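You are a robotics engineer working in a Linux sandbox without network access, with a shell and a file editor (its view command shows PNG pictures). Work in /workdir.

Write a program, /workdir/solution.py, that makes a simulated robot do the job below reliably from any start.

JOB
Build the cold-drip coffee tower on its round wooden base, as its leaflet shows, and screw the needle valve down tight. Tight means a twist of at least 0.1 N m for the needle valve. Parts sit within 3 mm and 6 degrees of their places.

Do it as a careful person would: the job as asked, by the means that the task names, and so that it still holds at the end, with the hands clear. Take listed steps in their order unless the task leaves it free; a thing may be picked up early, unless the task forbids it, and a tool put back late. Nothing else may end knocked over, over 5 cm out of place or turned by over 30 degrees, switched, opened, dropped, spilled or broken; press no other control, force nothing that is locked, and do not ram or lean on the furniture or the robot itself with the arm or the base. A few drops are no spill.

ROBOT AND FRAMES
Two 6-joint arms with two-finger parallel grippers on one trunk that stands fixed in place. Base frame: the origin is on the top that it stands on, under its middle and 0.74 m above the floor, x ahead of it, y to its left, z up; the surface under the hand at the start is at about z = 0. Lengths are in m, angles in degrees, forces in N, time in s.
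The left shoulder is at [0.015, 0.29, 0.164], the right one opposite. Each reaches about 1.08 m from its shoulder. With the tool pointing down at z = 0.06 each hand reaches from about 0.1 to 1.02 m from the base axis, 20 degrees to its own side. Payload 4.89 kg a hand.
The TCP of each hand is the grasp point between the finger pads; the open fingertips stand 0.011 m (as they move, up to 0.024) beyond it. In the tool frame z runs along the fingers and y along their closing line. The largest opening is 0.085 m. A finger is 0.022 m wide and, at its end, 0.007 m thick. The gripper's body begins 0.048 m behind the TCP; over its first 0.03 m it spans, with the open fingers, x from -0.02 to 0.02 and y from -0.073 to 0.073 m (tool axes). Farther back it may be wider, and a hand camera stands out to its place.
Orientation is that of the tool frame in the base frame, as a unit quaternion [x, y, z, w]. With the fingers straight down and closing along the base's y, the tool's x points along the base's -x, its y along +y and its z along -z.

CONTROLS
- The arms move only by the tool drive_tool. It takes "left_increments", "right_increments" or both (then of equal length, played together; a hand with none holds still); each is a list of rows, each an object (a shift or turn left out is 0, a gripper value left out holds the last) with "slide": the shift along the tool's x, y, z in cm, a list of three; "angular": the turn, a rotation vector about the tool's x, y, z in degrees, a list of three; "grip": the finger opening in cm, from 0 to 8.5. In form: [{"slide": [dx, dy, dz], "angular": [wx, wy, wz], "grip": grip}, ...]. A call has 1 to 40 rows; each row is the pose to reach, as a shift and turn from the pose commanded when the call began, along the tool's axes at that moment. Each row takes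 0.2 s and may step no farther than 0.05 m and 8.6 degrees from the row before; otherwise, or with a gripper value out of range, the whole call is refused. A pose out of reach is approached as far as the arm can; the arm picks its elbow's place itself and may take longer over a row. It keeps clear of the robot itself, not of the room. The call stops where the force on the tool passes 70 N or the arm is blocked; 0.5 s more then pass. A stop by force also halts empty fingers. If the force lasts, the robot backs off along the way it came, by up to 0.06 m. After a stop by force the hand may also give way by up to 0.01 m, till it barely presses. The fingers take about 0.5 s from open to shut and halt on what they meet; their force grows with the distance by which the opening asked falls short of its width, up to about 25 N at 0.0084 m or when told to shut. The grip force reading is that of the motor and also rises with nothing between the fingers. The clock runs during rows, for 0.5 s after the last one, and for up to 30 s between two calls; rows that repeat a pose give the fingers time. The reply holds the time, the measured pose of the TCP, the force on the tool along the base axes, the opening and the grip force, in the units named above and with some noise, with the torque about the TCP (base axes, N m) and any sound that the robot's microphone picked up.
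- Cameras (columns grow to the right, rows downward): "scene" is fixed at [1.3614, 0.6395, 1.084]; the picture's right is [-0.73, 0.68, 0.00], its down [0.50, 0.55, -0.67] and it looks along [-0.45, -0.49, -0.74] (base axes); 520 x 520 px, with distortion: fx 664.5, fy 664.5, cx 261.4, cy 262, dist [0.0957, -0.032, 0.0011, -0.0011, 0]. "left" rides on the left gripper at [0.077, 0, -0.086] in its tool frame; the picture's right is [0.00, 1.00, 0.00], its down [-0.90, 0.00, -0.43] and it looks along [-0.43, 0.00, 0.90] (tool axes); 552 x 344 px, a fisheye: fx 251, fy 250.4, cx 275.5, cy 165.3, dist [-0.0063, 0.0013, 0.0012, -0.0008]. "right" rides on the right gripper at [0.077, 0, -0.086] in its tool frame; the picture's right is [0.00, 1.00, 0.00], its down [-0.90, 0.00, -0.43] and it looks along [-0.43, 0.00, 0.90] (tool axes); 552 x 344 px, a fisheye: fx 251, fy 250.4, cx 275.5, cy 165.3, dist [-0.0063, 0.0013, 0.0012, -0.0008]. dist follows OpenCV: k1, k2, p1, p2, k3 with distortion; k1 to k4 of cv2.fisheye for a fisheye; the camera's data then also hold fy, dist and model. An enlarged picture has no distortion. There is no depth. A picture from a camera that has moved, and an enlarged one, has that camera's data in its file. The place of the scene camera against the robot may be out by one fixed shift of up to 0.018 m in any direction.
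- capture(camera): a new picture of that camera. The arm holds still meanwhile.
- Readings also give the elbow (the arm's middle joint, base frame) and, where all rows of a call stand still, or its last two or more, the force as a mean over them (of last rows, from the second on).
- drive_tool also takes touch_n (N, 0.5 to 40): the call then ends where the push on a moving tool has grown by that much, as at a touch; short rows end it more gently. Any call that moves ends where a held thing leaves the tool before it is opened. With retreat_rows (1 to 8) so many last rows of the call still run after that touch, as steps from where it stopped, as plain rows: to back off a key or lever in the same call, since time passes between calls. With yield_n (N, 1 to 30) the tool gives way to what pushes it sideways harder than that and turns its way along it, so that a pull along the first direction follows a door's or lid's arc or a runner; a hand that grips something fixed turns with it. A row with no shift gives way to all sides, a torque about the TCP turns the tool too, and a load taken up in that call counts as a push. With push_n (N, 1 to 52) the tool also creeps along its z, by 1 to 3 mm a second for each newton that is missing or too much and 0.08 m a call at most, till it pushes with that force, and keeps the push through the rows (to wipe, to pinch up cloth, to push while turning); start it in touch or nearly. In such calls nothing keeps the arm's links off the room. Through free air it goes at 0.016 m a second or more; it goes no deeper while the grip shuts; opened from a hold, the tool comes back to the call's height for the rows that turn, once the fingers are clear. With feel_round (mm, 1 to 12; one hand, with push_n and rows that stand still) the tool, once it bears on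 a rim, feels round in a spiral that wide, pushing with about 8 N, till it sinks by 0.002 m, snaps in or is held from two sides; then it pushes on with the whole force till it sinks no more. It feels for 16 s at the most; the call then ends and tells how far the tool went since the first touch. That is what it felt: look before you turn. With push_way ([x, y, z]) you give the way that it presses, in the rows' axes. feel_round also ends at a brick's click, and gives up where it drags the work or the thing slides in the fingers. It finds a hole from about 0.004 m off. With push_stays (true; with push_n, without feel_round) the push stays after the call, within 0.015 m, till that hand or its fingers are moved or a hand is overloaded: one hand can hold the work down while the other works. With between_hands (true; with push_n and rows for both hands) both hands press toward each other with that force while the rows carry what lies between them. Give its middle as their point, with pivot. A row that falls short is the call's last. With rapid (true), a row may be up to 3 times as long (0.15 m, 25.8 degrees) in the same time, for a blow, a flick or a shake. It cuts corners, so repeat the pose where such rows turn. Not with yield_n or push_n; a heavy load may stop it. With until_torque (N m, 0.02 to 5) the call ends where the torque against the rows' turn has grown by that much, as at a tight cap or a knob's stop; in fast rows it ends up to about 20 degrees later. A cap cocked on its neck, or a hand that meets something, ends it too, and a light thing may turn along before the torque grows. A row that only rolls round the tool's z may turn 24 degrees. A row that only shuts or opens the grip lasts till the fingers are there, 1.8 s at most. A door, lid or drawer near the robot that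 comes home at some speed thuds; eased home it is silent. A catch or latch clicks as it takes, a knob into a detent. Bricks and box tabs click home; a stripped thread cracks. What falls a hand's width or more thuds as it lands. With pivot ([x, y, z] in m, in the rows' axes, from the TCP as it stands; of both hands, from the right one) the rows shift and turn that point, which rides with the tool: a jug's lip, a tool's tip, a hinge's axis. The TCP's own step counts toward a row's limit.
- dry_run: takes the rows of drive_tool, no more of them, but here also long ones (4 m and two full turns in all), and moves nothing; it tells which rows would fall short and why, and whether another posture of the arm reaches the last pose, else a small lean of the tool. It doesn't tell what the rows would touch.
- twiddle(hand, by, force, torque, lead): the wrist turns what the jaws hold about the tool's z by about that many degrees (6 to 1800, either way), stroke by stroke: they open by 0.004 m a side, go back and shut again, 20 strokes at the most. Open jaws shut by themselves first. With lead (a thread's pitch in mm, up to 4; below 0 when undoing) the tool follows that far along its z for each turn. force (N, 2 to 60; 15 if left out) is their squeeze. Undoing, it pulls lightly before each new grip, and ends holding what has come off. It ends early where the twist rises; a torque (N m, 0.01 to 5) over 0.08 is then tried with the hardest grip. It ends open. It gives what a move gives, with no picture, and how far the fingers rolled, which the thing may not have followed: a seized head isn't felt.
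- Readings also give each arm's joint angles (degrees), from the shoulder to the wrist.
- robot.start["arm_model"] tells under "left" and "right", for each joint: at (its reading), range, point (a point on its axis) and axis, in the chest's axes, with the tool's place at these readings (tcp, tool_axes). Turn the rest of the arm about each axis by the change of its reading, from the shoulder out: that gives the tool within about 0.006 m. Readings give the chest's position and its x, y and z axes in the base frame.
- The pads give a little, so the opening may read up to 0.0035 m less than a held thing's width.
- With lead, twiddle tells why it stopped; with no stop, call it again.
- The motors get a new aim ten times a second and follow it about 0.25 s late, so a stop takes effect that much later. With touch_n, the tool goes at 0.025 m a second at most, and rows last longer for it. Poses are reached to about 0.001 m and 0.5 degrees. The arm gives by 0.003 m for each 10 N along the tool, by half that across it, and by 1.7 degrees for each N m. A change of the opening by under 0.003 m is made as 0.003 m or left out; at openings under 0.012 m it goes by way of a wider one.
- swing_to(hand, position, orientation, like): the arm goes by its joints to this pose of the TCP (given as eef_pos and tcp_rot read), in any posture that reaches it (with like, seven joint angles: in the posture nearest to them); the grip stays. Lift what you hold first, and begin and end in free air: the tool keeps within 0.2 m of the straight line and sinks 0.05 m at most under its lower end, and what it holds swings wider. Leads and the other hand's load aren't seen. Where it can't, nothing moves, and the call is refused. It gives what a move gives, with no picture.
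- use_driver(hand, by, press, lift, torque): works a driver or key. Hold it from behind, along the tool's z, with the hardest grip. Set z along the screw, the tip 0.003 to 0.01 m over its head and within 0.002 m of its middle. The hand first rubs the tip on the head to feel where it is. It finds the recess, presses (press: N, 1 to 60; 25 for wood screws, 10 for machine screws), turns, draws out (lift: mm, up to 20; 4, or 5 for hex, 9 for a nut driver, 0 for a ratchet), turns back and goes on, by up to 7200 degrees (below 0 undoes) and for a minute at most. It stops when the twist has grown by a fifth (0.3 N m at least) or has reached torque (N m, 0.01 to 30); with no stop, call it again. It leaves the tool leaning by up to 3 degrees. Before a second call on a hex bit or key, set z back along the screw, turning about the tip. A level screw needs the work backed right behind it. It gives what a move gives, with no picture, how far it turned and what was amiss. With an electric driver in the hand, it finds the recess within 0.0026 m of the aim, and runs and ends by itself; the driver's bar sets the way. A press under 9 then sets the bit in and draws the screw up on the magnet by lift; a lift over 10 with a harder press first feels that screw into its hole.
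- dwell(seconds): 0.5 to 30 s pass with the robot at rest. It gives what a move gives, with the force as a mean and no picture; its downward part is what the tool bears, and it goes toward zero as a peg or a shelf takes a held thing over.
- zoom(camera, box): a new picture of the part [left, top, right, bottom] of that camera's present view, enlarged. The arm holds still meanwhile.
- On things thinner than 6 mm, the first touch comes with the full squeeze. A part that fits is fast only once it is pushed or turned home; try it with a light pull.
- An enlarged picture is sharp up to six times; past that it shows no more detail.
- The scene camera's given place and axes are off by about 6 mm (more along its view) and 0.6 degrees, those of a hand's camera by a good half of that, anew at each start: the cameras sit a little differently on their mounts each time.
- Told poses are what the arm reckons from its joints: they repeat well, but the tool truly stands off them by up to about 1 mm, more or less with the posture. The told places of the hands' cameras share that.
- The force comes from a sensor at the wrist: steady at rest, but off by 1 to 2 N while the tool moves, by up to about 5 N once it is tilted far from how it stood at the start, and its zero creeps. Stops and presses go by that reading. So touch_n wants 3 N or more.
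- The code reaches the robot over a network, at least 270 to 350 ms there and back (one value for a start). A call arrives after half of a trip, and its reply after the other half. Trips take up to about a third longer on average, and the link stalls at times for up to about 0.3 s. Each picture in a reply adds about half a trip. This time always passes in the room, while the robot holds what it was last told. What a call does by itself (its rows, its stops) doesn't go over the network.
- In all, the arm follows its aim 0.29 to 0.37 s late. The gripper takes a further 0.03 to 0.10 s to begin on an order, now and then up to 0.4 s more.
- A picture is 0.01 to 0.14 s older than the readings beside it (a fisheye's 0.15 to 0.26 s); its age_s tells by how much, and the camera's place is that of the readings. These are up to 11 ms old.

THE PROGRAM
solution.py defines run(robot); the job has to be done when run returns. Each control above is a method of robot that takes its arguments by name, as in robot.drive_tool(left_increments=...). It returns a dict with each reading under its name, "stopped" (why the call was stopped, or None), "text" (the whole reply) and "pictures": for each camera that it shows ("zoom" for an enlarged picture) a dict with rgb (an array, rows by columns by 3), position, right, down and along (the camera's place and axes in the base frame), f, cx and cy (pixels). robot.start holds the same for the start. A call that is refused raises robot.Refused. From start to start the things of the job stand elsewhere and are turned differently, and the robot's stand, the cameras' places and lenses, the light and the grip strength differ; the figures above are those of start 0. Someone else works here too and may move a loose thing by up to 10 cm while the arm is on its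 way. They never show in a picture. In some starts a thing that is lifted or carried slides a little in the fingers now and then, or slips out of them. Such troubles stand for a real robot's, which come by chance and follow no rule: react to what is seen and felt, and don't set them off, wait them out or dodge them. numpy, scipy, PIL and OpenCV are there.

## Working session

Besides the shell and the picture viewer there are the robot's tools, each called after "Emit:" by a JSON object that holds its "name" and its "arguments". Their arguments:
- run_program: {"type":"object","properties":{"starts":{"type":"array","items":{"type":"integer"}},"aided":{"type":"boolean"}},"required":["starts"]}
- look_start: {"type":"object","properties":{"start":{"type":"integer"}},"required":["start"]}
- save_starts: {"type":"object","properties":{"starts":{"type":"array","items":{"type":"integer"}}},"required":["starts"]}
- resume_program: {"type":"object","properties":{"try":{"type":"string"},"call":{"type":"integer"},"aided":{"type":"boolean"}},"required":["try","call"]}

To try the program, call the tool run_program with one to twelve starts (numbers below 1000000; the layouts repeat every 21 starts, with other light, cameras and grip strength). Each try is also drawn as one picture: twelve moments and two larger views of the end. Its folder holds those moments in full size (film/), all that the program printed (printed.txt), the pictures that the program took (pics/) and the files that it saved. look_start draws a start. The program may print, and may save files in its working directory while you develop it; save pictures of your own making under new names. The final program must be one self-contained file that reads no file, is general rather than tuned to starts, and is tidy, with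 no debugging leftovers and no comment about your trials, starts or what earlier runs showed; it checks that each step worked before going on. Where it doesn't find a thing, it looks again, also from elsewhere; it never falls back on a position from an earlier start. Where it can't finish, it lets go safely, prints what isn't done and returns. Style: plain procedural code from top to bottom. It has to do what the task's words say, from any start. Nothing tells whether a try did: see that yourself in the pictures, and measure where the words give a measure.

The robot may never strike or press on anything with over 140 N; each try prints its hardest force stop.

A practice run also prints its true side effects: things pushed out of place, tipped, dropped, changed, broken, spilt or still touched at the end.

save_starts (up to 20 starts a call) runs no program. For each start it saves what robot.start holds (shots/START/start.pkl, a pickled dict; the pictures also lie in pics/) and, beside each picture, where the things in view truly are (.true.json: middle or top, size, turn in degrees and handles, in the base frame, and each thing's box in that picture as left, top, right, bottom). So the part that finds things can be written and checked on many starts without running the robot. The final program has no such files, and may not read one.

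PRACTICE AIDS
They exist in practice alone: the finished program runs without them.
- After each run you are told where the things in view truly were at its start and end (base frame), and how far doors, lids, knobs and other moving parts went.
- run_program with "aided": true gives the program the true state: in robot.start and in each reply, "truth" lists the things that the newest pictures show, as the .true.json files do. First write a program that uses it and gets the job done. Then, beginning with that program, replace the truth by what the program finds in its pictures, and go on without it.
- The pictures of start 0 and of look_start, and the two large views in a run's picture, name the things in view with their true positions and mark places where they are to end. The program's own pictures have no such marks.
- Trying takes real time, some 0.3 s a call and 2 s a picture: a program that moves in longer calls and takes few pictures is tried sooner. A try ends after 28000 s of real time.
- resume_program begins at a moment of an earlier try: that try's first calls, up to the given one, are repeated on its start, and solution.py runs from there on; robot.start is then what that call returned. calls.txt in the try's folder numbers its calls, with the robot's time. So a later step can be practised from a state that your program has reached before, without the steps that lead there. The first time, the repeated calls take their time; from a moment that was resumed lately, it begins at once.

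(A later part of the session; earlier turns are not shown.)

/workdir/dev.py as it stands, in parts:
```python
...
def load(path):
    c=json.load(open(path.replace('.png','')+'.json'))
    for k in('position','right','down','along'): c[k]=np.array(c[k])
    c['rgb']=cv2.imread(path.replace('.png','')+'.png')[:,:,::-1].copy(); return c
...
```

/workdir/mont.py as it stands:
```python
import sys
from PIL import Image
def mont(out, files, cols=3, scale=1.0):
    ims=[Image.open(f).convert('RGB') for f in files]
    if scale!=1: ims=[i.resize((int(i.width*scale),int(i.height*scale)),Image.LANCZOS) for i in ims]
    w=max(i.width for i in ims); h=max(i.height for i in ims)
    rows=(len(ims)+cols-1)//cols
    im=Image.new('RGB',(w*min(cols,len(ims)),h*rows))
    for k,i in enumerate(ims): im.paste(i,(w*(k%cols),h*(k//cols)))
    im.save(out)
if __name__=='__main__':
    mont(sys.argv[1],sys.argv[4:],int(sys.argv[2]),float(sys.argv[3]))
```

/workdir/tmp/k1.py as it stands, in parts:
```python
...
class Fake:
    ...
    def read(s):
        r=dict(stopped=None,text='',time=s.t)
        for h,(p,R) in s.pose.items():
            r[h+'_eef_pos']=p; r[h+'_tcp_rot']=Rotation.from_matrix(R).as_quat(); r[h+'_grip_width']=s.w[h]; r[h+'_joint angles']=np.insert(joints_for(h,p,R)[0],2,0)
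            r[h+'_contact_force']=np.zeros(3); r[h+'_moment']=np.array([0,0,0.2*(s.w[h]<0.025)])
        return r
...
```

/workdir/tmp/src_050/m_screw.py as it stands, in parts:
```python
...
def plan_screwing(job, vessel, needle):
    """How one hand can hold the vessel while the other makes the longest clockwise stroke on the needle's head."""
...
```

```bash
cd /workdir && sed -n 535,590p runs/050_start58/log.txt | grep -v "@call" | cut -c1-190; python3 mont.py tmp/m.png 3 0.8 runs/050_start58/ov158.jpg runs/050_start58/ov171.jpg runs/050_start58/ov172.jpg; ls runs/050_start58/ov15[3-9]*
```

```text
      694 drive l  z=343.4 F=[3.0 0.1 0.4] M=[0.06 0.30 -0.25] w=31.5 g=0 
  stroke 69.87 False 0.06
      696 drive l  z=342.7 F=[-0.4 2.5 1.6] M=[-0.13 0.11 -0.14] w=21.2 g=36 
      697 drive l until_torque z=343.1 F=[7.4 4.2 4.1] M=[0.03 0.18 -0.11] w=20.8 g=36 
      698 drive l  z=343.1 F=[2.4 0.1 0.1] M=[0.04 0.24 -0.19] w=31.3 g=0 
  stroke 69.87 False 0.04
      700 drive l  z=342.5 F=[-0.4 3.0 1.7] M=[-0.15 0.10 -0.15] w=21.2 g=36 
      701 drive l until_torque z=342.9 F=[7.7 3.7 4.3] M=[0.10 0.18 -0.07] w=20.8 g=36 
      702 drive l  z=343.1 F=[2.3 0.2 0.4] M=[0.04 0.23 -0.18] w=31.5 g=0 
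  stroke 69.63 False 0.11
      704 drive l  z=342.7 F=[0.0 2.9 4.0] M=[-0.18 0.16 -0.13] w=21.2 g=36 
      705 drive l until_torque z=343.2 F=[7.5 3.9 5.7] M=[0.09 0.28 -0.12] w=20.8 g=36 
      706 drive l  z=343.1 F=[2.3 0.4 0.5] M=[0.04 0.24 -0.19] w=31.3 g=0 
  stroke 69.69 False 0.025
      708 drive l  z=342.3 F=[-0.5 2.4 1.5] M=[-0.11 0.10 -0.11] w=21.2 g=35 
      709 drive l until_torque z=342.4 F=[7.7 3.7 5.0] M=[0.04 0.11 -0.07] w=20.8 g=36 
      710 drive l  z=342.4 F=[2.5 0.3 0.6] M=[0.06 0.25 -0.20] w=31.5 g=0 
  stroke 69.92 False 0.07
      712 drive l  z=342.3 F=[-0.7 1.8 1.7] M=[-0.09 0.11 -0.08] w=21.2 g=36 
      713 drive l until_torque z=342.2 F=[4.6 4.7 4.1] M=[0.02 0.14 0.00] w=20.8 g=36 
      714 drive l  z=342.3 F=[1.1 1.7 1.5] M=[0.02 0.21 -0.11] w=31.5 g=0 
  stroke 29.7 False 0.125
      716 drive l  z=342.0 F=[-1.0 2.8 1.5] M=[-0.15 0.11 -0.14] w=21.2 g=36 
      717 drive l until_torque z=341.6 F=[4.2 4.4 3.6] M=[0.21 -0.04 0.06] w=21.2 g=36 
      718 drive l  z=341.7 F=[0.9 1.3 1.8] M=[0.08 0.21 -0.08] w=31.3 g=0 
  stroke 29.55 False 0.145
      720 drive l  z=341.9 F=[0.5 2.0 1.6] M=[-0.02 0.07 -0.12] w=21.6 g=36 
      721 drive l until_torque z=341.8 F=[4.9 4.9 4.1] M=[0.05 0.16 -0.01] w=21.2 g=36 
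      722 drive l  z=341.8 F=[1.1 1.3 1.3] M=[0.04 0.20 -0.09] w=31.3 g=0 
  stroke 29.63 False 0.11
      724 drive l  z=341.9 F=[0.2 3.1 2.1] M=[-0.06 0.13 -0.10] w=20.8 g=36 
      725 drive l until_torque z=342.1 F=[3.9 5.2 4.2] M=[0.05 0.16 0.01] w=20.8 g=36 
      726 drive l  z=342.2 F=[1.0 1.8 1.7] M=[0.01 0.20 -0.11] w=31.3 g=0 
  stroke 29.81 False 0.13
      728 drive l  z=342.4 F=[-0.7 2.6 2.2] M=[-0.18 0.15 -0.16] w=20.8 g=36 
  TRUTH @729 post now at [901 187 183]
  TRUTH @729 finial now at [901 186 254]
      729 drive l until_torque z=347.3 F=[-1.0 2.9 3.5] M=[0.04 0.12 -0.03] w=0.0 g=25 stopped in row 6 (left hand): the held thing left the tool; the commanded pose is now the measured one
      730 drive l  z=346.8 F=[0.1 1.9 1.7] M=[-0.01 0.16 -0.08] w=30.9 g=0 
  stroke 11.96 False 0.06
  TRUTH @732 finial now at [819 140 254]
  TRUTH @732 ring now at [874 139 240]
      732 drive l  z=340.8 F=[-2.6 1.0 3.2] M=[-0.22 0.20 -0.22] w=20.8 g=36 
  TRUTH @733 post now at [900 90 183]
  TRUTH @733 finial now at [901 89 254]
      733 drive l until_torque z=345.4 F=[0.5 2.0 2.7] M=[0.05 0.21 -0.09] w=0.0 g=29 stopped in row 11 (left hand): the held thing left the tool; the commanded pose is now the measured one
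      734 drive l  z=345.4 F=[0.5 1.5 1.7] M=[0.04 0.16 -0.07] w=30.9 g=0 
  stroke 22.92 False -0.01
  TRUTH @736 post now at [819 139 183]
  TRUTH @736 finial now at [905 183 254]
  TRUTH @736 ring now at [877 136 240]
      736 drive l  z=344.8 F=[-7.0 1.6 8.6] M=[-0.06 0.22 -0.13] w=0.0 g=26 
      737 drive l  z=345.4 F=[-0.4 1.8 1.6] M=[-0.03 0.11 -0.06] w=30.9 g=0 
      740 drive r  z=297.2 F=[-0.2 0.7 2.6] M=[-0.36 0.02 0.01] w=73.3 g=0 
Trying again, because the fingers have missed the needle's head.
plan screw worth=5.47 holder=right hand=left [110.0 105.0 100.0 95.0 90.0 85.0 80.0 75.0 70.0 65.0 60.0 55.0 50.0 45.0 40.0 35.0 30.0]
runs/050_start58/ov153.jpg
runs/050_start58/ov154.jpg
runs/050_start58/ov155.jpg
runs/050_start58/ov156.jpg
runs/050_start58/ov157.jpg
runs/050_start58/ov158.jpg
runs/050_start58/ov159.jpg
```

View /workdir/tmp/m.png

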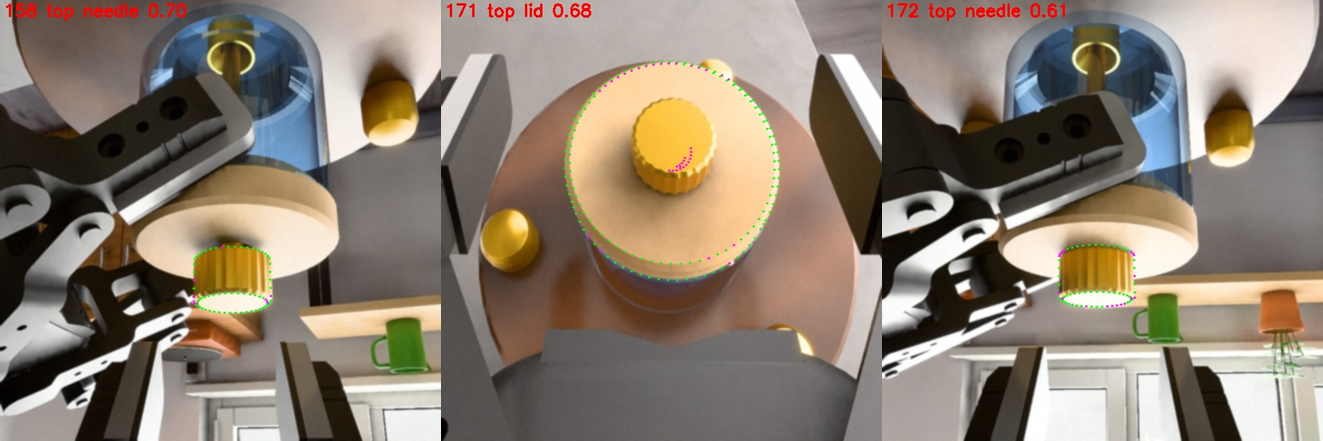

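```bash
cd /workdir && sed -n 1,40p src/i_plan.py; sed -n 58,84p src/b_arm.py; grep -n -A7 "plan screw" runs/050_start58/log.txt | head -24 | cut -c1-170; grep -h -m1 "plan screw" runs/04[4-7]*/log.txt runs/050*/log.txt | cut -c1-120; grep -c "left the tool" runs/04[4-7]*/log.txt runs/050*/log.txt | tr '\n' ' '
```

```text
# ---------------------------------------------------------------- choosing grasps

# A grasp is a lean of the fingers from the part's axis and a style: deep or shallow, on a part that stands or lies, or on its head.
DEEP, SHALLOW, LAID_DEEP, LAID_SHALLOW, UPENDED = range(5)
LEANS, STYLES = np.array([(lean, style) for style, (least, most) in enumerate([(0, 80), (0, 80), (40, 120), (40, 110), (130, 170)])
                          for lean in range(-most, most + 1, 5) if abs(lean) >= least]).T
GAPS = (0.014, 0.007)


def grasps_for(kind):
    """For each grasp, the tool's pose in the frame of the part that it pinches."""
    width, covered, lowest, spare = np.array(GRIPS[kind]) * MM
    axes, slant = tool_axes(0.0, LEANS), np.radians(abs(LEANS))
    aside, beyond = np.clip(LEANS / 45, -1, 1) * 0.007, np.clip(abs(LEANS) / 30 - 1.5, 0, 1) * 0.005
    height = np.maximum(covered + beyond, lowest + (0.011 - abs(aside)) * np.sin(slant) + beyond * np.cos(slant)) + (STYLES == SHALLOW) * spare
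    pinch = np.c_[0 * height, np.full(len(height), 0.0442 * (kind == "ring")), height]
    # On a fallen part, the pads' lowest corner dips past its axis; a shallow grasp leaves room to tilt the hand.
    fallen = STYLES >= LAID_DEEP
    dip, rise = np.where(STYLES == LAID_SHALLOW, 0.2, 0.4)[fallen] * min(width, 0.025), np.tan(slant[fallen])
    pinch[fallen, 0] = dip * np.sign(LEANS[fallen])
    pinch[fallen, 2] = covered + 0.004 + np.where(rise > 0, np.minimum(dip * rise, 0.022 * np.sin(slant[fallen])), -dip / rise)
    pinch[STYLES == UPENDED, 2] = HEIGHT[kind] - 0.002 - 0.022 * np.sin(slant[STYLES == UPENDED])
    aside[fallen], beyond[fallen] = -0.011 * np.sign(LEANS[fallen] * rise), 0
    return pinch - np.einsum("nij,nj->ni", axes, np.c_[aside, 0 * aside, fingertip(width) - beyond]), axes


def spins(thing):
    """The turns about a part's axis from which it can be held."""
    if lies(thing):
        return np.degrees(np.arctan2(thing["axes"][2, 1], thing["axes"][2, 0])) + np.array([0, 180, -9, 9, 171, 189])
    return np.arange(0, 360, 10.0)


def poses_round(thing, grasps, turns):
    """The tool poses, by grasp and turn, of grasps that are turned about the part's axis."""
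    axes = thing["axes"] @ Rotation.from_euler("z", np.reshape(turns, (-1, 1)), degrees=True).as_matrix()
    return thing["foot"] + np.einsum("tij,gj->gti", axes, np.reshape(grasps[0], (-1, 3))), axes @ np.reshape(grasps[1], (-1, 1, 3, 3))


    return third + 0.242 * z, np.stack([x, np.cross(z, x), z], -1), np.concatenate(middles, 1), radii


def fingertip(opening):
    """How far the fingertips stand beyond the TCP."""
    return np.sqrt(0.0575**2 - (opening / 2 - 0.0057)**2) - 0.033


def gripper_balls(opening):
    """Balls (x, y, z, radius in the tool frame) that wrap the fingers, the gripper's body and the camera."""
    y, tip = opening / 2, fingertip(opening)
    swing = np.arctan2(0.037, 0.044) - np.arcsin((y - 0.0057) / 0.0575)
    knuckle = np.array([0.0306 + 0.0317 * np.cos(swing - 0.119), -0.0835 + 0.0317 * np.sin(swing - 0.119)])
    side = [(x, y + 0.004, tip - d, 0.004) for x in (-0.007, 0, 0.007) for d in (0.004, 0.012, 0.02, 0.028, 0.036)]
    side += [(x, y + d, tip, 0) for x in (-0.011, 0.011) for d in (0, 0.007)]
    for x in (-1, 1):
        side += [(0.002 * x, y + 0.008, tip - 0.022, 0.006), (0.004 * x, y + 0.011, tip - 0.034, 0.008)]
        for t in (0, 0.5, 1):
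            side.append((0.012 * x, (1 - t) * (y + 0.0075) + t * 0.0132, (1 - t) * (tip - 0.0445) - t * 0.0775, 0.008))
        for t in (0, 0.33, 0.67, 1):
            side.append((0.004 * x, *((1 - t) * np.array([y + 0.0255, tip - 0.051]) + t * knuckle), 0.011))
    side += [(0, 0.016, -0.069, 0.021), (0, 0.035, -0.085, 0.018), (0.083, 0.009, -0.1, 0.024)]
    side = np.array(side)
    body = [(0, 0, -0.097, 0.037), (0, 0, -0.12, 0.039), (0.055, 0, -0.115, 0.02)]
    body += [(-0.05, 0, z, 0.02) for z in (-0.069, -0.085, -0.1)]
    return np.vstack([side, side * [1, -1, 1, 1], body])

490:plan screw worth=5.25 holder=right hand=left [100.0 95.0 90.0 85.0 80.0 75.0 70.0 65.0 60.0 55.0 50.0 45.0 40.0 35.0 30.0]
491-   @call 648 t 1585.6
492-  157 top lid agree 0.78 view 0.69 d=[1.2 -0.3 1.9] rot=[0.0 0.0 0.0] at [869.8 138.5 298.5]
493-      651 drive r touch_n z=297.7 F=[-0.4 -0.1 2.5] M=[-0.31 0.01 -0.02] w=73.5 g=0 
494-      652 drive r  z=297.8 F=[-0.7 -0.7 2.4] M=[-0.29 0.00 0.01] w=58.8 g=35 
495-  158 top needle agree 0.70 view 0.51 d=[1.5 4.3 -0.2] rot=[0.0 0.0 0.0] at [870.0 143.1 238.2]
496-      655 drive l touch_n z=343.5 F=[-0.5 2.7 2.1] M=[-0.09 0.14 -0.14] w=30.9 g=0 
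497-      656 drive l  z=343.8 F=[0.3 4.1 2.7] M=[-0.03 0.09 -0.06] w=21.6 g=36 
--
590:plan screw worth=5.47 holder=right hand=left [110.0 105.0 100.0 95.0 90.0 85.0 80.0 75.0 70.0 65.0 60.0 55.0 50.0 45.0 40.0 35.0 30.0]
591-   @call 742 t 1855.2
592-  159 top lid agree 0.73 view 0.73 d=[2.2 -1.8 1.7] rot=[0.0 0.0 0.0] at [871.6 136.8 298.3]
593-      745 drive r touch_n z=297.1 F=[-0.9 0.2 1.8] M=[-0.26 -0.02 -0.10] w=73.3 g=0 
594-      746 drive r  z=297.2 F=[-0.8 0.1 2.7] M=[-0.34 -0.01 -0.04] w=58.8 g=36 
595-  160 top needle agree 0.75 view 0.38 d=[-1.2 0.2 -2.6] rot=[0.0 0.0 0.0] at [868.4 142.0 235.8]
596-      749 drive l touch_n z=342.8 F=[-0.7 2.1 1.8] M=[-0.05 0.13 -0.09] w=30.9 g=0 
597-      750 drive l  z=346.6 F=[-8.2 3.0 10.3] M=[-0.09 0.21 -0.17] w=0.0 g=26 
--
601:plan screw worth=5.47 holder=right hand=left [110.0 105.0 100.0 95.0 90.0 85.0 80.0 75.0 70.0 65.0 60.0 55.0 50.0 45.0 40.0 35.0 30.0]
602-   @call 756 t 1900.2
603-  161 top lid agree 0.74 view 0.72 d=[0.4 -0.0 1.6] rot=[0.0 0.0 0.0] at [871.3 137.3 298.2]
604-      759 drive r touch_n z=297.5 F=[-0.1 -0.4 2.7] M=[-0.34 0.05 0.01] w=72.9 g=0 
605-      760 drive r  z=297.9 F=[0.8 -0.8 5.4] M=[-0.35 0.09 0.07] w=58.8 g=36 
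606-  162 top needle agree 0.69 view 0.37 d=[-1.3 0.5 -2.6] rot=[0.0 0.0 0.0] at [867.5 142.5 235.8]
plan screw worth=7.93 holder=right hand=left [325.0 320.0 315.0 310.0 305.0 300.0 295.0 290.0 285.0 280.0 275.0 270.0 26
plan screw worth=5.33 holder=right hand=left [120.0 115.0 110.0 105.0 100.0 95.0 90.0 85.0 80.0 75.0 70.0 65.0 60.0 55.0
plan screw worth=5.83 holder=right hand=left [110.0 105.0 100.0 95.0 90.0 85.0 80.0 75.0 70.0 65.0 60.0 55.0 50.0 45.0 4
plan screw worth=6.03 holder=left hand=right [200.0 195.0 190.0 185.0 180.0 175.0 170.0 165.0 160.0 155.0 150.0 145.0 14
plan screw worth=4.9 holder=right hand=left [5.0 0.0 -5.0 -10.0 -15.0 -20.0 -25.0 -30.0 -35.0 -40.0 -45.0 -50.0 -55.0 -6
plan screw worth=6.13 holder=left hand=right [190.0 185.0 180.0 175.0 170.0 165.0 160.0 155.0 150.0 145.0 140.0 135.0 13
plan screw worth=9.37 holder=right hand=left [240.0 235.0 230.0 225.0 220.0 215.0 210.0 205.0 200.0 195.0 190.0 185.0 18
plan screw worth=2.45 holder=right hand=left [115.0 110.0 105.0 100.0 95.0 90.0 85.0 80.0 75.0]
plan screw worth=5.33 holder=right hand=left [120.0 115.0 110.0 105.0 100.0 95.0 90.0 85.0 80.0 75.0 70.0 65.0 60.0 55.0
plan screw worth=5.74 holder=right hand=left [110.0 105.0 100.0 95.0 90.0 85.0 80.0 75.0 70.0 65.0 60.0 55.0 50.0 45.0 4
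plan screw worth=6.42 holder=left hand=right [245.0 240.0 235.0 230.0 225.0 220.0 215.0 210.0 205.0 200.0 195.0 190.0 18
plan screw worth=4.49 holder=right hand=left [230.0 225.0 220.0 215.0 210.0 205.0 200.0 195.0 190.0 185.0 180.0 175.0 17
plan screw worth=5.5 holder=right hand=left [230.0 225.0 220.0 215.0 210.0 205.0 200.0 195.0 190.0 185.0 180.0 175.0 170
plan screw worth=7.93 holder=right hand=left [295.0 290.0 285.0 280.0 275.0 270.0 265.0 260.0 255.0 250.0 245.0 240.0 23
plan screw worth=5.72 holder=right hand=left [85.0 80.0 75.0 70.0 65.0 60.0 55.0 50.0 45.0 40.0 35.0 30.0 25.0 20.0 15.0
plan screw worth=6.08 holder=right hand=left [115.0 110.0 105.0 100.0 95.0 90.0 85.0 80.0 75.0 70.0 65.0 60.0 55.0 50.0 
plan screw worth=6.98 holder=left hand=right [315.0 310.0 305.0 300.0 295.0 290.0 285.0 280.0 275.0 270.0 265.0 260.0 25
plan screw worth=5.25 holder=right hand=left [100.0 95.0 90.0 85.0 80.0 75.0 70.0 65.0 60.0 55.0 50.0 45.0 40.0 35.0 30.
runs/044_start22/log.txt:0 runs/044_start36/log.txt:0 runs/044_start39/log.txt:0 runs/044_start40/log.txt:0 runs/045_start21/log.txt:0 runs/045_start23/log.txt:0 runs/045_start24/log.txt:0 runs/045_start26/log.txt:0 runs/045_start30/log.txt:0 runs/045_start35/log.txt:0 runs/046_start22/log.txt:0 runs/046_start26/log.txt:0 runs/046_start30/log.txt:0 runs/046_start32/log.txt:0 runs/046_start39/log.txt:0 runs/046_start40/log.txt:0 runs/047_start48/log.txt:0 runs/047_start50/log.txt:0 runs/047_start52/log.txt:0 runs/047_start57/log.txt:0 runs/047_start58/log.txt:1 runs/047_start59/log.txt:0 runs/050_start42/log.txt:0 runs/050_start46/log.txt:0 runs/050_start49/log.txt:0 runs/050_start54/log.txt:0 runs/050_start55/log.txt:0 runs/050_start58/log.txt:2 
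```

```bash
cd /workdir && cat > tmp/b1.py <<'E'
import sys,glob; sys.path.insert(0,'/workdir')
from devvis import *
np.set_printoptions(precision=1,suppress=True,linewidth=200)
for d in sorted(glob.glob('/workdir/runs/050_*'))+sorted(glob.glob('/workdir/runs/047_*')):
    J=sorted(glob.glob(d+'/job*.pkl')); j0=pickle.load(open(J[0],'rb')); j1=pickle.load(open(J[2],'rb'))
    R={h:[] for h in SIDE}; M={h:[] for h in SIDE}
    for f in sorted(glob.glob(d+'/fit*.pkl')):
        D=pickle.load(open(f,'rb'))
        if D['tag'] in('look','done','mount') and D['fit']['kind'] in('base','ring','funnel','lid','post','carafe'):
            p=D['picture']; (M if D['tag']=='mount' else R)[p['hand']].append((D['fit']['foot']-D['prior']['foot'])[2]*1000)
    print(d[14:])
    for h in SIDE: print('   ',h,'mount0',j0['mount'][h][:3]*1000,np.degrees(j0['mount'][h][3:]),'mount1',j1['mount'][h][:3]*1000,np.degrees(j1['mount'][h][3:]),'mountlooks',np.array(M[h]),'dz',len(R[h]),np.round(np.median(R[h]),1) if R[h] else '')
E
./py tmp/b1.py
```

```text
050_start42
    left mount0 [0.7 0.8 3.1] [-0.1  0.2 -0.4] mount1 [0.4 0.1 3.6] [-0.2  0.3 -0.4] mountlooks [1.4 1.4 1.3] dz 26 0.1
    right mount0 [ 1.  -1.1 -2.4] [ 0.2 -0.1  0. ] mount1 [ 1.  -1.8 -2.5] [ 0.1 -0.1  0. ] mountlooks [1.1 1.4 1.5] dz 12 0.0
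050_start46
    left mount0 [-0.9  1.3 -0.4] [ 0.  -0.   0.2] mount1 [-1.2  1.8 -0.1] [0.1 0.  0.2] mountlooks [1.9 1.  1.1] dz 14 0.2
    right mount0 [-0.  -1.8  4.5] [ 0.  -0.2 -0. ] mount1 [-0.  -1.5  5. ] [ 0.1 -0.3  0. ] mountlooks [0.7 0.9 1.2] dz 12 -0.0
050_start49
    left mount0 [-3.4 -4.8 -4. ] [-0.1  0.2  0.3] mount1 [-1.8 -3.8 -4.3] [-0.  -0.   0.3] mountlooks [-0.8 -0.9 -0.5] dz 13 -0.5
    right mount0 [ 2.4  0.5 -3. ] [ 0.3 -0.4  0.1] mount1 [ 2.5  0.3 -2.7] [ 0.2 -0.4  0. ] mountlooks [ 0.1  0.1 -0. ] dz 11 -0.5
050_start54
    left mount0 [ 0.   1.4 11.6] [0.2 0.  0.1] mount1 [ 0.6  1.9 11.2] [ 0.3 -0.   0.1] mountlooks [-0.4 -1.3 -1.3] dz 25 -1.1
    right mount0 [3.3 0.5 6.4] [-0.1 -0.   0.3] mount1 [3.9 0.6 6.6] [-0.  -0.1  0.3] mountlooks [-0.2 -0.1  0.8] dz 6 -0.9
050_start55
    left mount0 [-1.3  2.8  2.5] [-0.3  0.3 -0.2] mount1 [-0.6  2.8  2.2] [-0.3  0.2 -0.3] mountlooks [-1.2 -0.9 -1.5] dz 13 -1.1
    right mount0 [ 4.8 -1.5 -2.2] [0.2 0.5 0.2] mount1 [ 4.9 -1.7 -2.4] [0.1 0.5 0.2] mountlooks [-1.1 -0.7 -0.9] dz 11 -1.1
050_start58
    left mount0 [ 0.4 -4.4 -2.1] [-0.3  0.2  0. ] mount1 [ 0.6 -4.2 -1.7] [-0.3  0.1  0.1] mountlooks [4.1 2.9 3.1] dz 20 1.1
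    right mount0 [-3.2  2.1 -5.3] [-0.5 -0.   0. ] mount1 [-3.5  1.9 -5.3] [-0.5 -0.   0. ] mountlooks [] dz 6 2.9
047_start48
    left mount0 [-3.6 -0.7  4.4] [0.1 0.1 0.1] mount1 [-2.7 -0.9  4.5] [ 0.1 -0.   0.1] mountlooks [1.4 0.1 0.4] dz 8 -0.3
    right mount0 [-2.2 -2.4 -6.2] [ 0.2 -0.   0.2] mount1 [-1.9 -2.2 -6.1] [ 0.2 -0.1  0.2] mountlooks [1.7 1.4 1.2] dz 22 0.4
047_start50
    left mount0 [-3.2  0.1 -3.8] [ 0.  -0.   0.4] mount1 [-1.3  0.  -4.1] [-0.  -0.2  0.4] mountlooks [0.  1.2 0.  0. ] dz 23 -0.4
    right mount0 [ 1.   2.8 -4.2] [ 0.1 -0.1  0.7] mount1 [ 1.1  2.2 -3.9] [ 0.  -0.1  0.7] mountlooks [] dz 0 
047_start52
    left mount0 [ 3.5 -1.2  2.3] [-0.2 -0.  -0.4] mount1 [ 1.6 -0.2  2.4] [-0.   0.2 -0.4] mountlooks [1.3 0.1 1.1] dz 22 -0.4
    right mount0 [-0.7  5.9  3.6] [ 1.   0.4 -0.1] mount1 [0.6 1.4 1.4] [ 0.4  0.2 -0.2] mountlooks [] dz 2 1.6
047_start57
    left mount0 [ 1.9 -1.6 -3.5] [ 0.   0.1 -0.2] mount1 [ 0.6 -0.6 -3.6] [ 0.2  0.2 -0.2] mountlooks [ 0.2 -0.5 -1.1] dz 22 -1.0
    right mount0 [5.6 0.7 2.2] [-0.  -0.2  0.1] mount1 [5.6 1.2 1.9] [ 0.  -0.2  0.1] mountlooks [] dz 2 -2.0
047_start58
    left mount0 [ 0.4 -4.2 -1.9] [-0.3  0.2  0. ] mount1 [ 0.7 -4.4 -1.8] [-0.3  0.1  0. ] mountlooks [3.1 2.8 2.9] dz 20 0.8
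    right mount0 [-2.6  2.3 -5.1] [-0.5 -0.1  0. ] mount1 [-3.2  2.  -5. ] [-0.5 -0.   0. ] mountlooks [] dz 2 2.9
047_start59
    left mount0 [-4.6 -4.5  4.5] [0.2 0.1 0.1] mount1 [-3.2 -5.9  4.8] [ 0.  -0.   0.2] mountlooks [2.  1.8 2.1] dz 10 0.3
    right mount0 [1.  0.3 2.7] [-0.1 -0.3  0.1] mount1 [ 0.6 -0.4  3.3] [-0.2 -0.2  0. ] mountlooks [1.6 1.7 1.9] dz 8 0.6
```

```bash
cd /workdir && cat > tmp/b2.py <<'E'
import sys,glob,re; sys.path.insert(0,'/workdir')
from devvis import *
np.set_printoptions(precision=1,suppress=True,linewidth=200)
for d in sorted(glob.glob('/workdir/runs/04[4-7]_*'))+sorted(glob.glob('/workdir/runs/050_*')):
    L=open(d+'/log.txt').read().split('\n'); k=next((i for i,l in enumerate(L) if l.startswith('plan screw')),None)
    if k is None: continue
    call=int(L[k+1].split()[1]); job=pickle.load(open(d+f'/job{call:04d}.pkl','rb'))
    plan=plan_screwing(job,job['built'][-3],job['built'][-1]); lean=np.degrees(np.arctan2(plan['grasp'][1][0,2],-plan['grasp'][1][2,2]))
    F=lambda l:np.array(re.search(r'F=\[(.*?)\]',l)[1].split(),float); W=lambda l:float(re.search(r'w=(\S+)',l)[1]); Z=lambda l:float(re.search(r'z=(\S+)',l)[1])
    S=[i for i in range(k,len(L)) if 'until_torque' in L[i]]
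    dF=np.array([F(L[i])-F(L[i+1]) for i in S[:10]]); w=[W(L[i]) for i in S]
    tops=[re.search(r'd=(\[.*?\])',l)[1] for l in L[k:] if ' top ' in l][:2]
    D=[pickle.load(open(d+f'/fit{l.split()[0]}.pkl','rb')) for l in L[k:] if ' top needle' in l][0]; ray=D['fit']['foot']+0.083*UP-D['picture']['eye']; ray/=np.linalg.norm(ray)
    print(d[14:],'lean %.0f'%lean,'n',len(S),'dF',np.median(dF,0),'w',np.median(w[:10]),np.median(w[-4:]),*tops,'ray',ray,'along %.1f'%((D['fit']['foot']-D['prior']['foot'])@ray*1000))
E
./py tmp/b2.py
```

```text
044_start36 lean -40 n 22 dF [ 0.8 -0.   1.4] w 21.6 21.8 [3.1 -1.9 0.7] [0.3 0.6 -0.1] ray [ 0. -0. -1.] along 0.0
044_start39 lean 50 n 20 dF [-0.1  0.6  2.5] w 22.1 21.950000000000003 [-1.4 0.9 -1.0] [-0.4 -0.6 -0.7] ray [ 0.9 -0.2 -0.3] along -0.1
044_start40 lean 45 n 23 dF [ 0.2 -0.3  1.4] w 21.8 21.65 [-1.6 -1.2 -0.1] [1.1 -0.8 0.4] ray [ 0.9 -0.2 -0.3] along 1.1
045_start23 lean 45 n 17 dF [-4.   0.9  2.7] w 21.7 22.0 [-1.8 0.5 -0.0] [-1.1 0.2 0.2] ray [-0.2  0.9 -0.3] along 0.3
046_start22 lean -50 n 19 dF [-0.8  0.3  2.7] w 21.950000000000003 22.1 [1.2 0.6 -1.2] [0.6 -0.4 -0.4] ray [ 0.2 -0.1 -1. ] along 0.5
046_start26 lean 45 n 20 dF [0.6 0.3 1.4] w 21.6 21.8 [-2.0 -2.0 -1.2] [-0.5 1.1 0.3] ray [-0.1  0.9 -0.3] along 1.0
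046_start30 lean -20 n 17 dF [0.2 0.6 3.5] w 22.1 22.1 [0.5 0.3 -1.4] [-1.8 -1.2 -0.8] ray [-0.2  0.1 -1. ] along 1.0
046_start32 lean 50 n 30 dF [-2.8 -2.5  2.8] w 22.1 21.6 [-0.5 -1.2 -1.1] [0.5 -3.0 1.2] ray [ 0.9 -0.4 -0.3] along 1.3
046_start39 lean 50 n 19 dF [-0.4  0.1  4. ] w 21.8 21.950000000000003 [-0.8 -0.7 -1.0] [-0.5 -1.4 -0.5] ray [ 0.9 -0.2 -0.3] along -0.1
046_start40 lean 45 n 25 dF [-0.  -0.4  1.4] w 21.8 21.65 [-0.8 -0.4 0.1] [1.5 0.3 0.3] ray [ 0.9 -0.2 -0.3] along 1.2
047_start48 lean 40 n 17 dF [ 4.3 -0.2  2.4] w 21.8 21.8 [1.6 1.3 -0.3] [0.1 0.4 0.2] ray [-0.2  0.9 -0.4] along 0.2
047_start50 lean 50 n 28 dF [ 0.  -0.   1.1] w 22.0 21.5 [-4.8 1.4 -0.5] [-0.5 -0.4 0.0] ray [ 0.9 -0.3 -0.3] along -0.4
047_start52 lean 50 n 21 dF [0.6 0.1 1.5] w 22.0 21.8 [3.0 -1.2 0.3] [1.1 0.5 -0.2] ray [ 1.  -0.2 -0.3] along 1.0
047_start57 lean -40 n 17 dF [3.9 2.5 3.2] w 21.75 21.75 [4.7 3.4 0.1] [1.6 -0.0 -0.6] ray [ 0.1 -0.  -1. ] along 0.7
050_start46 lean 50 n 19 dF [1.2 0.1 3.5] w 21.6 21.6 [-0.8 -0.8 -0.2] [-0.7 1.9 -0.7] ray [ 0.9 -0.3 -0.3] along -1.0
050_start49 lean 50 n 25 dF [ 0.4 -0.1  1.2] w 21.7 22.0 [-0.8 0.5 -0.9] [0.5 -1.7 0.6] ray [ 1.   0.1 -0.3] along 0.1
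050_start55 lean 50 n 17 dF [ 0.1 -0.8  2.8] w 21.8 21.6 [-0.4 -1.2 -1.9] [-0.0 1.7 0.4] ray [-0.1  1.  -0.3] along 1.5
050_start58 lean 45 n 20 dF [5.5 4.  3.5] w 20.8 10.4 [1.2 -0.3 1.9] [1.5 4.3 -0.2] ray [ 0.9 -0.3 -0.3] along 0.1
```

```bash
cd /workdir && sed -n 20,38p runs/050_start54/log.txt | cut -c1-170; echo; sed -n 376,482p runs/050_start42/log.txt | grep -vE "@call|drive . +z=|touch_n z=.*g=0 $|seat socket" | cut -c1-170
```

```text
INJECTED needle [916 -15 44] @ 69
Trying again, because the needle has slipped out of the fingers.
  008 suspects needle @71 0.63/0.4[864 -32 8]z0.1 0.41/0.6[885 -43 8]z0.1 0.36/0.7[1012 -32 8]z0.1
  009 examine needle @75 0.56/1.0[869 -31 24]z0.1 0.47/1.0[869 -31 27]z0.1 0.43/0.9[868 -30 16]z0.3
  search needle 1 [868.8 -31.4 23.7] [-0.9 0.5 0.1] 0.5639
The needle is found, fallen over.
plan take needle merit=0.426 hand=left number=78 turn=-180 width=0.022 opening=0.036 lean=-60 style=2
   @call 75 t 204.9
  010 look needle agree 0.55 view 1.00 d=[0.8 -0.3 -0.4] rot=[-0.0 0.0 0.1] at [908.0 -54.5 18.7]
      79 drive l touch_n z=47.1 F=[0.9 1.3 -1.2] M=[-0.22 0.03 -0.08] w=36.5 g=0 
      80 drive l  z=47.3 F=[1.2 0.9 -0.8] M=[-0.23 0.06 -0.09] w=21.6 g=21 
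  TRUTH @83 post now at [635 -136 20]
INJECTED needle [853 -107 66] @ 83
Trying again, because the needle has slipped out of the fingers.
  011 suspects needle @85 0.53/0.3[732 -133 8]z0.1 0.42/0.5[771 -169 8]z0.1 0.22/0.4[725 -111 8]z0.1
  012 examine needle @89 0.71/0.9[736 -133 30]z0.1 0.66/0.9[736 -133 30]z0.1 0.45/0.7[737 -133 22]z0.3
  search needle 1 [735.8 -133.4 29.8] [0.9 0.4 0.1] 0.7149
The needle is found, fallen over.
plan relocate needle 0.5259 [787.7 111.4 3.0] [0.5 0.9 0.1]

  141 done finial agree 0.82 view 1.00 d=[-0.1 0.7 1.5] rot=[-0.3 0.3 0.0] at [793.5 27.3 242.0]
plan take needle merit=0.705 hand=right number=6 turn=210 width=0.022 opening=0.036 lean=-50 style=0
  142 look needle agree 0.60 view 1.00 d=[0.1 0.0 0.1] rot=[0.3 3.3 -0.0] at [731.7 -150.2 5.9]
Trying again, because the needle has slipped out of the fingers.
  143 suspects needle @521 0.51/1.0[710 -147 45]z1.0 0.21/0.9[744 -73 45]z1.0 0.10/1.0[730 -154 51]z1.0
  144 examine needle @525 0.64/0.9[722 -149 58]z1.0 0.38/0.9[716 -138 57]z1.0 0.35/0.9[710 -151 57]z1.0
  search needle 1 [722.3 -149.2 58.0] [-0.2 0.1 1.0] 0.6427
The needle is found.
plan take needle merit=0.954 hand=right number=13 turn=150 width=0.022 opening=0.036 lean=-15 style=0
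  145 look needle agree 0.69 view 0.89 d=[0.0 -0.0 -0.0] rot=[-0.1 -0.1 -0.0] at [733.3 -151.5 14.6]
  146 hold needle agree 0.67 view 0.92 d=[0.6 1.0 -0.2] rot=[0.4 -0.2 -0.1] at [731.0 -149.6 39.5]
      537 drive r touch_n z=107.2 F=[0.6 0.0 0.9] M=[-0.01 0.01 0.02] w=21.6 g=34 
  short [0.2 0.2 -3.1] 0
  148 look needle agree 0.12 view 0.86 d=[0.1 0.2 0.2] rot=[-3.8 1.9 -0.0] at [734.8 -152.4 6.0]
  149 suspects needle @542 0.70/0.5[750 -175 8]z0.1 0.26/1.0[788 -240 8]z0.1 0.17/1.0[738 -167 45]z1.0
  150 examine needle @546 0.70/0.6[749 -176 8]z0.1 0.70/0.6[749 -176 8]z0.1 0.69/0.6[749 -176 8]z0.1
  search needle 1 [749.5 -176.0 8.1] [0.6 -0.8 0.1] 0.7001
The needle is found, fallen over.
plan relocate finial 0.2249 [756.5 120.0 9.0] [1.0 0.0 0.0]
plan take finial merit=0.075 hand=left number=74 turn=180 width=0.018 opening=0.032 lean=-80 style=2
  151 look finial agree 0.76 view 1.00 d=[0.9 0.0 0.5] rot=[0.0 0.0 0.1] at [709.6 14.5 9.4]
  152 hold finial agree 0.78 view 0.88 d=[-1.3 0.2 0.6] rot=[0.3 -0.1 -0.1] at [755.5 120.5 43.7]
      558 drive l touch_n z=27.5 F=[0.9 0.8 1.2] M=[-0.12 0.10 0.03] w=17.6 g=35 stopped in row 18 (left hand): touch
  short [0.7 -0.3 -0.2] 0
  TRUTH @559 finial now at [771 119 9]
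  153 look finial agree 0.74 view 1.00 d=[0.0 -1.0 -0.0] rot=[-0.0 -0.0 -0.5] at [756.5 119.0 9.0]
plan take finial merit=0.274 hand=left number=74 turn=0.0552 width=0.018 opening=0.032 lean=-80 style=2
  154 look finial agree 0.72 view 1.00 d=[0.1 -0.1 -0.0] rot=[0.0 -0.0 0.0] at [756.6 118.9 9.0]
  155 hold finial agree 0.72 view 0.87 d=[-1.3 0.1 1.6] rot=[-0.2 -0.1 -0.0] at [748.8 -58.5 264.6]
  156 seat ring agree 0.71 view 0.28 d=[-1.2 0.7 0.3] rot=[0.0 0.0 0.5] at [795.7 -26.6 230.3]
      574 drive l touch_n z=269.8 F=[-0.5 0.9 3.0] M=[0.01 0.03 -0.11] w=17.6 g=35 
  short [0.0 0.0 -1.5] 0
  TRUTH @575 finial now at [751 -57 254]
  157 done finial agree 0.84 view 0.81 d=[-1.1 0.1 0.6] rot=[-0.6 0.2 -0.0] at [750.2 -56.8 241.1]
plan take vessel merit=0.975 hand=right number=14 turn=0 width=0.059 opening=0.073 lean=-10 style=0
  158 look vessel agree 0.59 view 1.00 d=[0.0 1.0 -0.4] rot=[0.0 0.0 0.0] at [737.5 -436.4 -0.4]
  159 hold vessel agree 0.59 view 0.97 d=[-0.1 -1.8 -1.1] rot=[-0.6 0.4 -0.0] at [798.4 -30.1 263.9]
  160 seat ring agree 0.67 view 0.35 d=[1.0 -0.7 0.6] rot=[0.0 0.0 -0.0] at [797.0 -27.5 230.6]
      591 drive r touch_n z=300.7 F=[0.7 -0.1 4.2] M=[-0.08 0.11 0.03] w=58.8 g=34 
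  short [-0.3 -0.3 -1.0] 0
  161 done vessel agree 0.65 view 1.00 d=[-0.1 -0.2 0.3] rot=[-0.6 0.2 0.0] at [796.7 -27.5 225.9]
plan take lid merit=0.714 hand=right number=14 turn=0 width=0.0586 opening=0.0726 lean=-10 style=0
  162 look lid agree 0.71 view 1.00 d=[-0.4 1.0 1.1] rot=[0.0 0.0 0.0] at [815.5 -338.2 1.1]
  163 hold lid agree 0.74 view 0.97 d=[0.9 0.2 1.1] rot=[-0.6 0.3 0.0] at [799.3 -26.2 316.3]
  164 seat vessel agree 0.61 view 0.30 d=[-0.5 0.5 0.9] rot=[0.0 0.0 0.0] at [796.2 -26.8 226.5]
      606 drive r touch_n z=322.6 F=[0.9 0.2 2.5] M=[-0.03 0.11 0.02] w=58.4 g=35 stopped in row 8 (right hand): touch
  short [-0.1 -0.1 -0.7] 0
  165 done lid agree 0.72 view 1.00 d=[0.1 -0.2 0.3] rot=[-0.9 0.0 0.0] at [796.5 -27.2 296.9]
plan relocate needle 0.4953 [725.4 -450.0 3.0] [1.0 0.0 0.1]
plan take needle merit=0.165 hand=right turn=-180 opening=0.031 lean=-80 style=9
  166 look needle agree 0.71 view 0.55 d=[0.9 1.4 0.2] rot=[0.0 0.0 -1.0] at [724.8 -138.1 3.6]
  167 hold needle agree 0.05 view 0.71 d=[0.2 0.5 -0.4] rot=[0.3 -0.2 0.0] at [725.1 -449.3 37.0]
      620 drive r touch_n z=43.2 F=[-0.8 1.5 -1.6] M=[-0.29 0.01 0.09] w=13.2 g=35 stopped in row 18 (right hand): touch
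  short [0.6 0.6 0.3] 0
  168 look needle agree 0.09 view 0.92 d=[2.2 1.7 -0.0] rot=[0.0 0.0 -2.6] at [727.6 -448.3 3.0]
  169 suspects needle @625 0.65/1.0[775 -431 8]z0.1 0.49/1.0[764 -425 8]z0.1 0.22/0.5[734 -320 8]z0.1
  170 examine needle @629 0.68/1.0[775 -432 8]z0.1 0.68/1.0[775 -432 8]z0.1 0.68/1.0[775 -432 8]z0.1
  search needle 1 [775.1 -432.0 7.8] [0.9 -0.5 0.1] 0.6824
The needle is found, fallen over.
plan take needle merit=0.627 hand=right number=76 turn=-189 width=0.022 opening=0.036 lean=-70 style=2
  171 look needle agree 0.69 view 1.00 d=[-0.3 0.6 -0.3] rot=[0.0 0.0 -0.0] at [736.1 -409.0 2.7]
  172 hold needle agree 0.72 view 0.96 d=[-1.3 -1.0 -0.5] rot=[-0.7 0.9 3.1] at [734.1 -153.4 39.1]
      641 drive r touch_n z=103.7 F=[2.5 -1.1 3.3] M=[-0.39 -0.22 0.21] w=22.0 g=35 
  short [-0.4 0.6 -2.8] 0
  174 look needle agree 0.22 view 0.85 d=[-0.3 -0.4 0.4] rot=[1.1 -5.1 0.0] at [730.2 -148.5 6.2]
  175 suspects needle @646 0.64/0.6[713 -129 8]z0.1 0.31/0.3[675 -156 8]z0.1 0.09/1.0[726 -152 51]z1.0
  176 examine needle @650 0.69/0.6[713 -129 8]z0.1 0.69/0.6[713 -129 8]z0.1 0.69/0.6[713 -129 8]z0.1
  search needle 1 [712.7 -129.5 7.9] [-0.7 0.7 0.1] 0.6871
The needle is found, fallen over.
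Trying again, because the needle is out of reach.
  177 suspects needle @652 0.71/0.6[713 -129 8]z0.1 0.20/0.4[668 -156 8]z0.1 0.16/1.0[711 -136 45]z1.0
```

```bash
cd /workdir && python3 mont.py tmp/m.png 3 0.62 runs/050_start42/ov142.jpg runs/050_start42/ov144.jpg runs/050_start42/ov148.jpg runs/050_start42/ov150.jpg runs/050_start42/ov176.jpg runs/050_start42/ov174.jpg runs/050_start54/ov009.jpg runs/050_start54/ov011.jpg runs/050_start54/ov010.jpg; sed -n 381,384p runs/050_start42/log.txt | cut -c1-200
```

```text
      517 drive r touch_n z=106.5 F=[1.9 -1.6 3.8] M=[-0.27 -0.08 0.14] w=36.4 g=0 
      518 drive r  z=106.8 F=[2.2 -1.1 4.5] M=[-0.28 -0.07 0.18] w=22.0 g=35 
Trying again, because the needle has slipped out of the fingers.
  143 suspects needle @521 0.51/1.0[710 -147 45]z1.0 0.21/0.9[744 -73 45]z1.0 0.10/1.0[730 -154 51]z1.0
```

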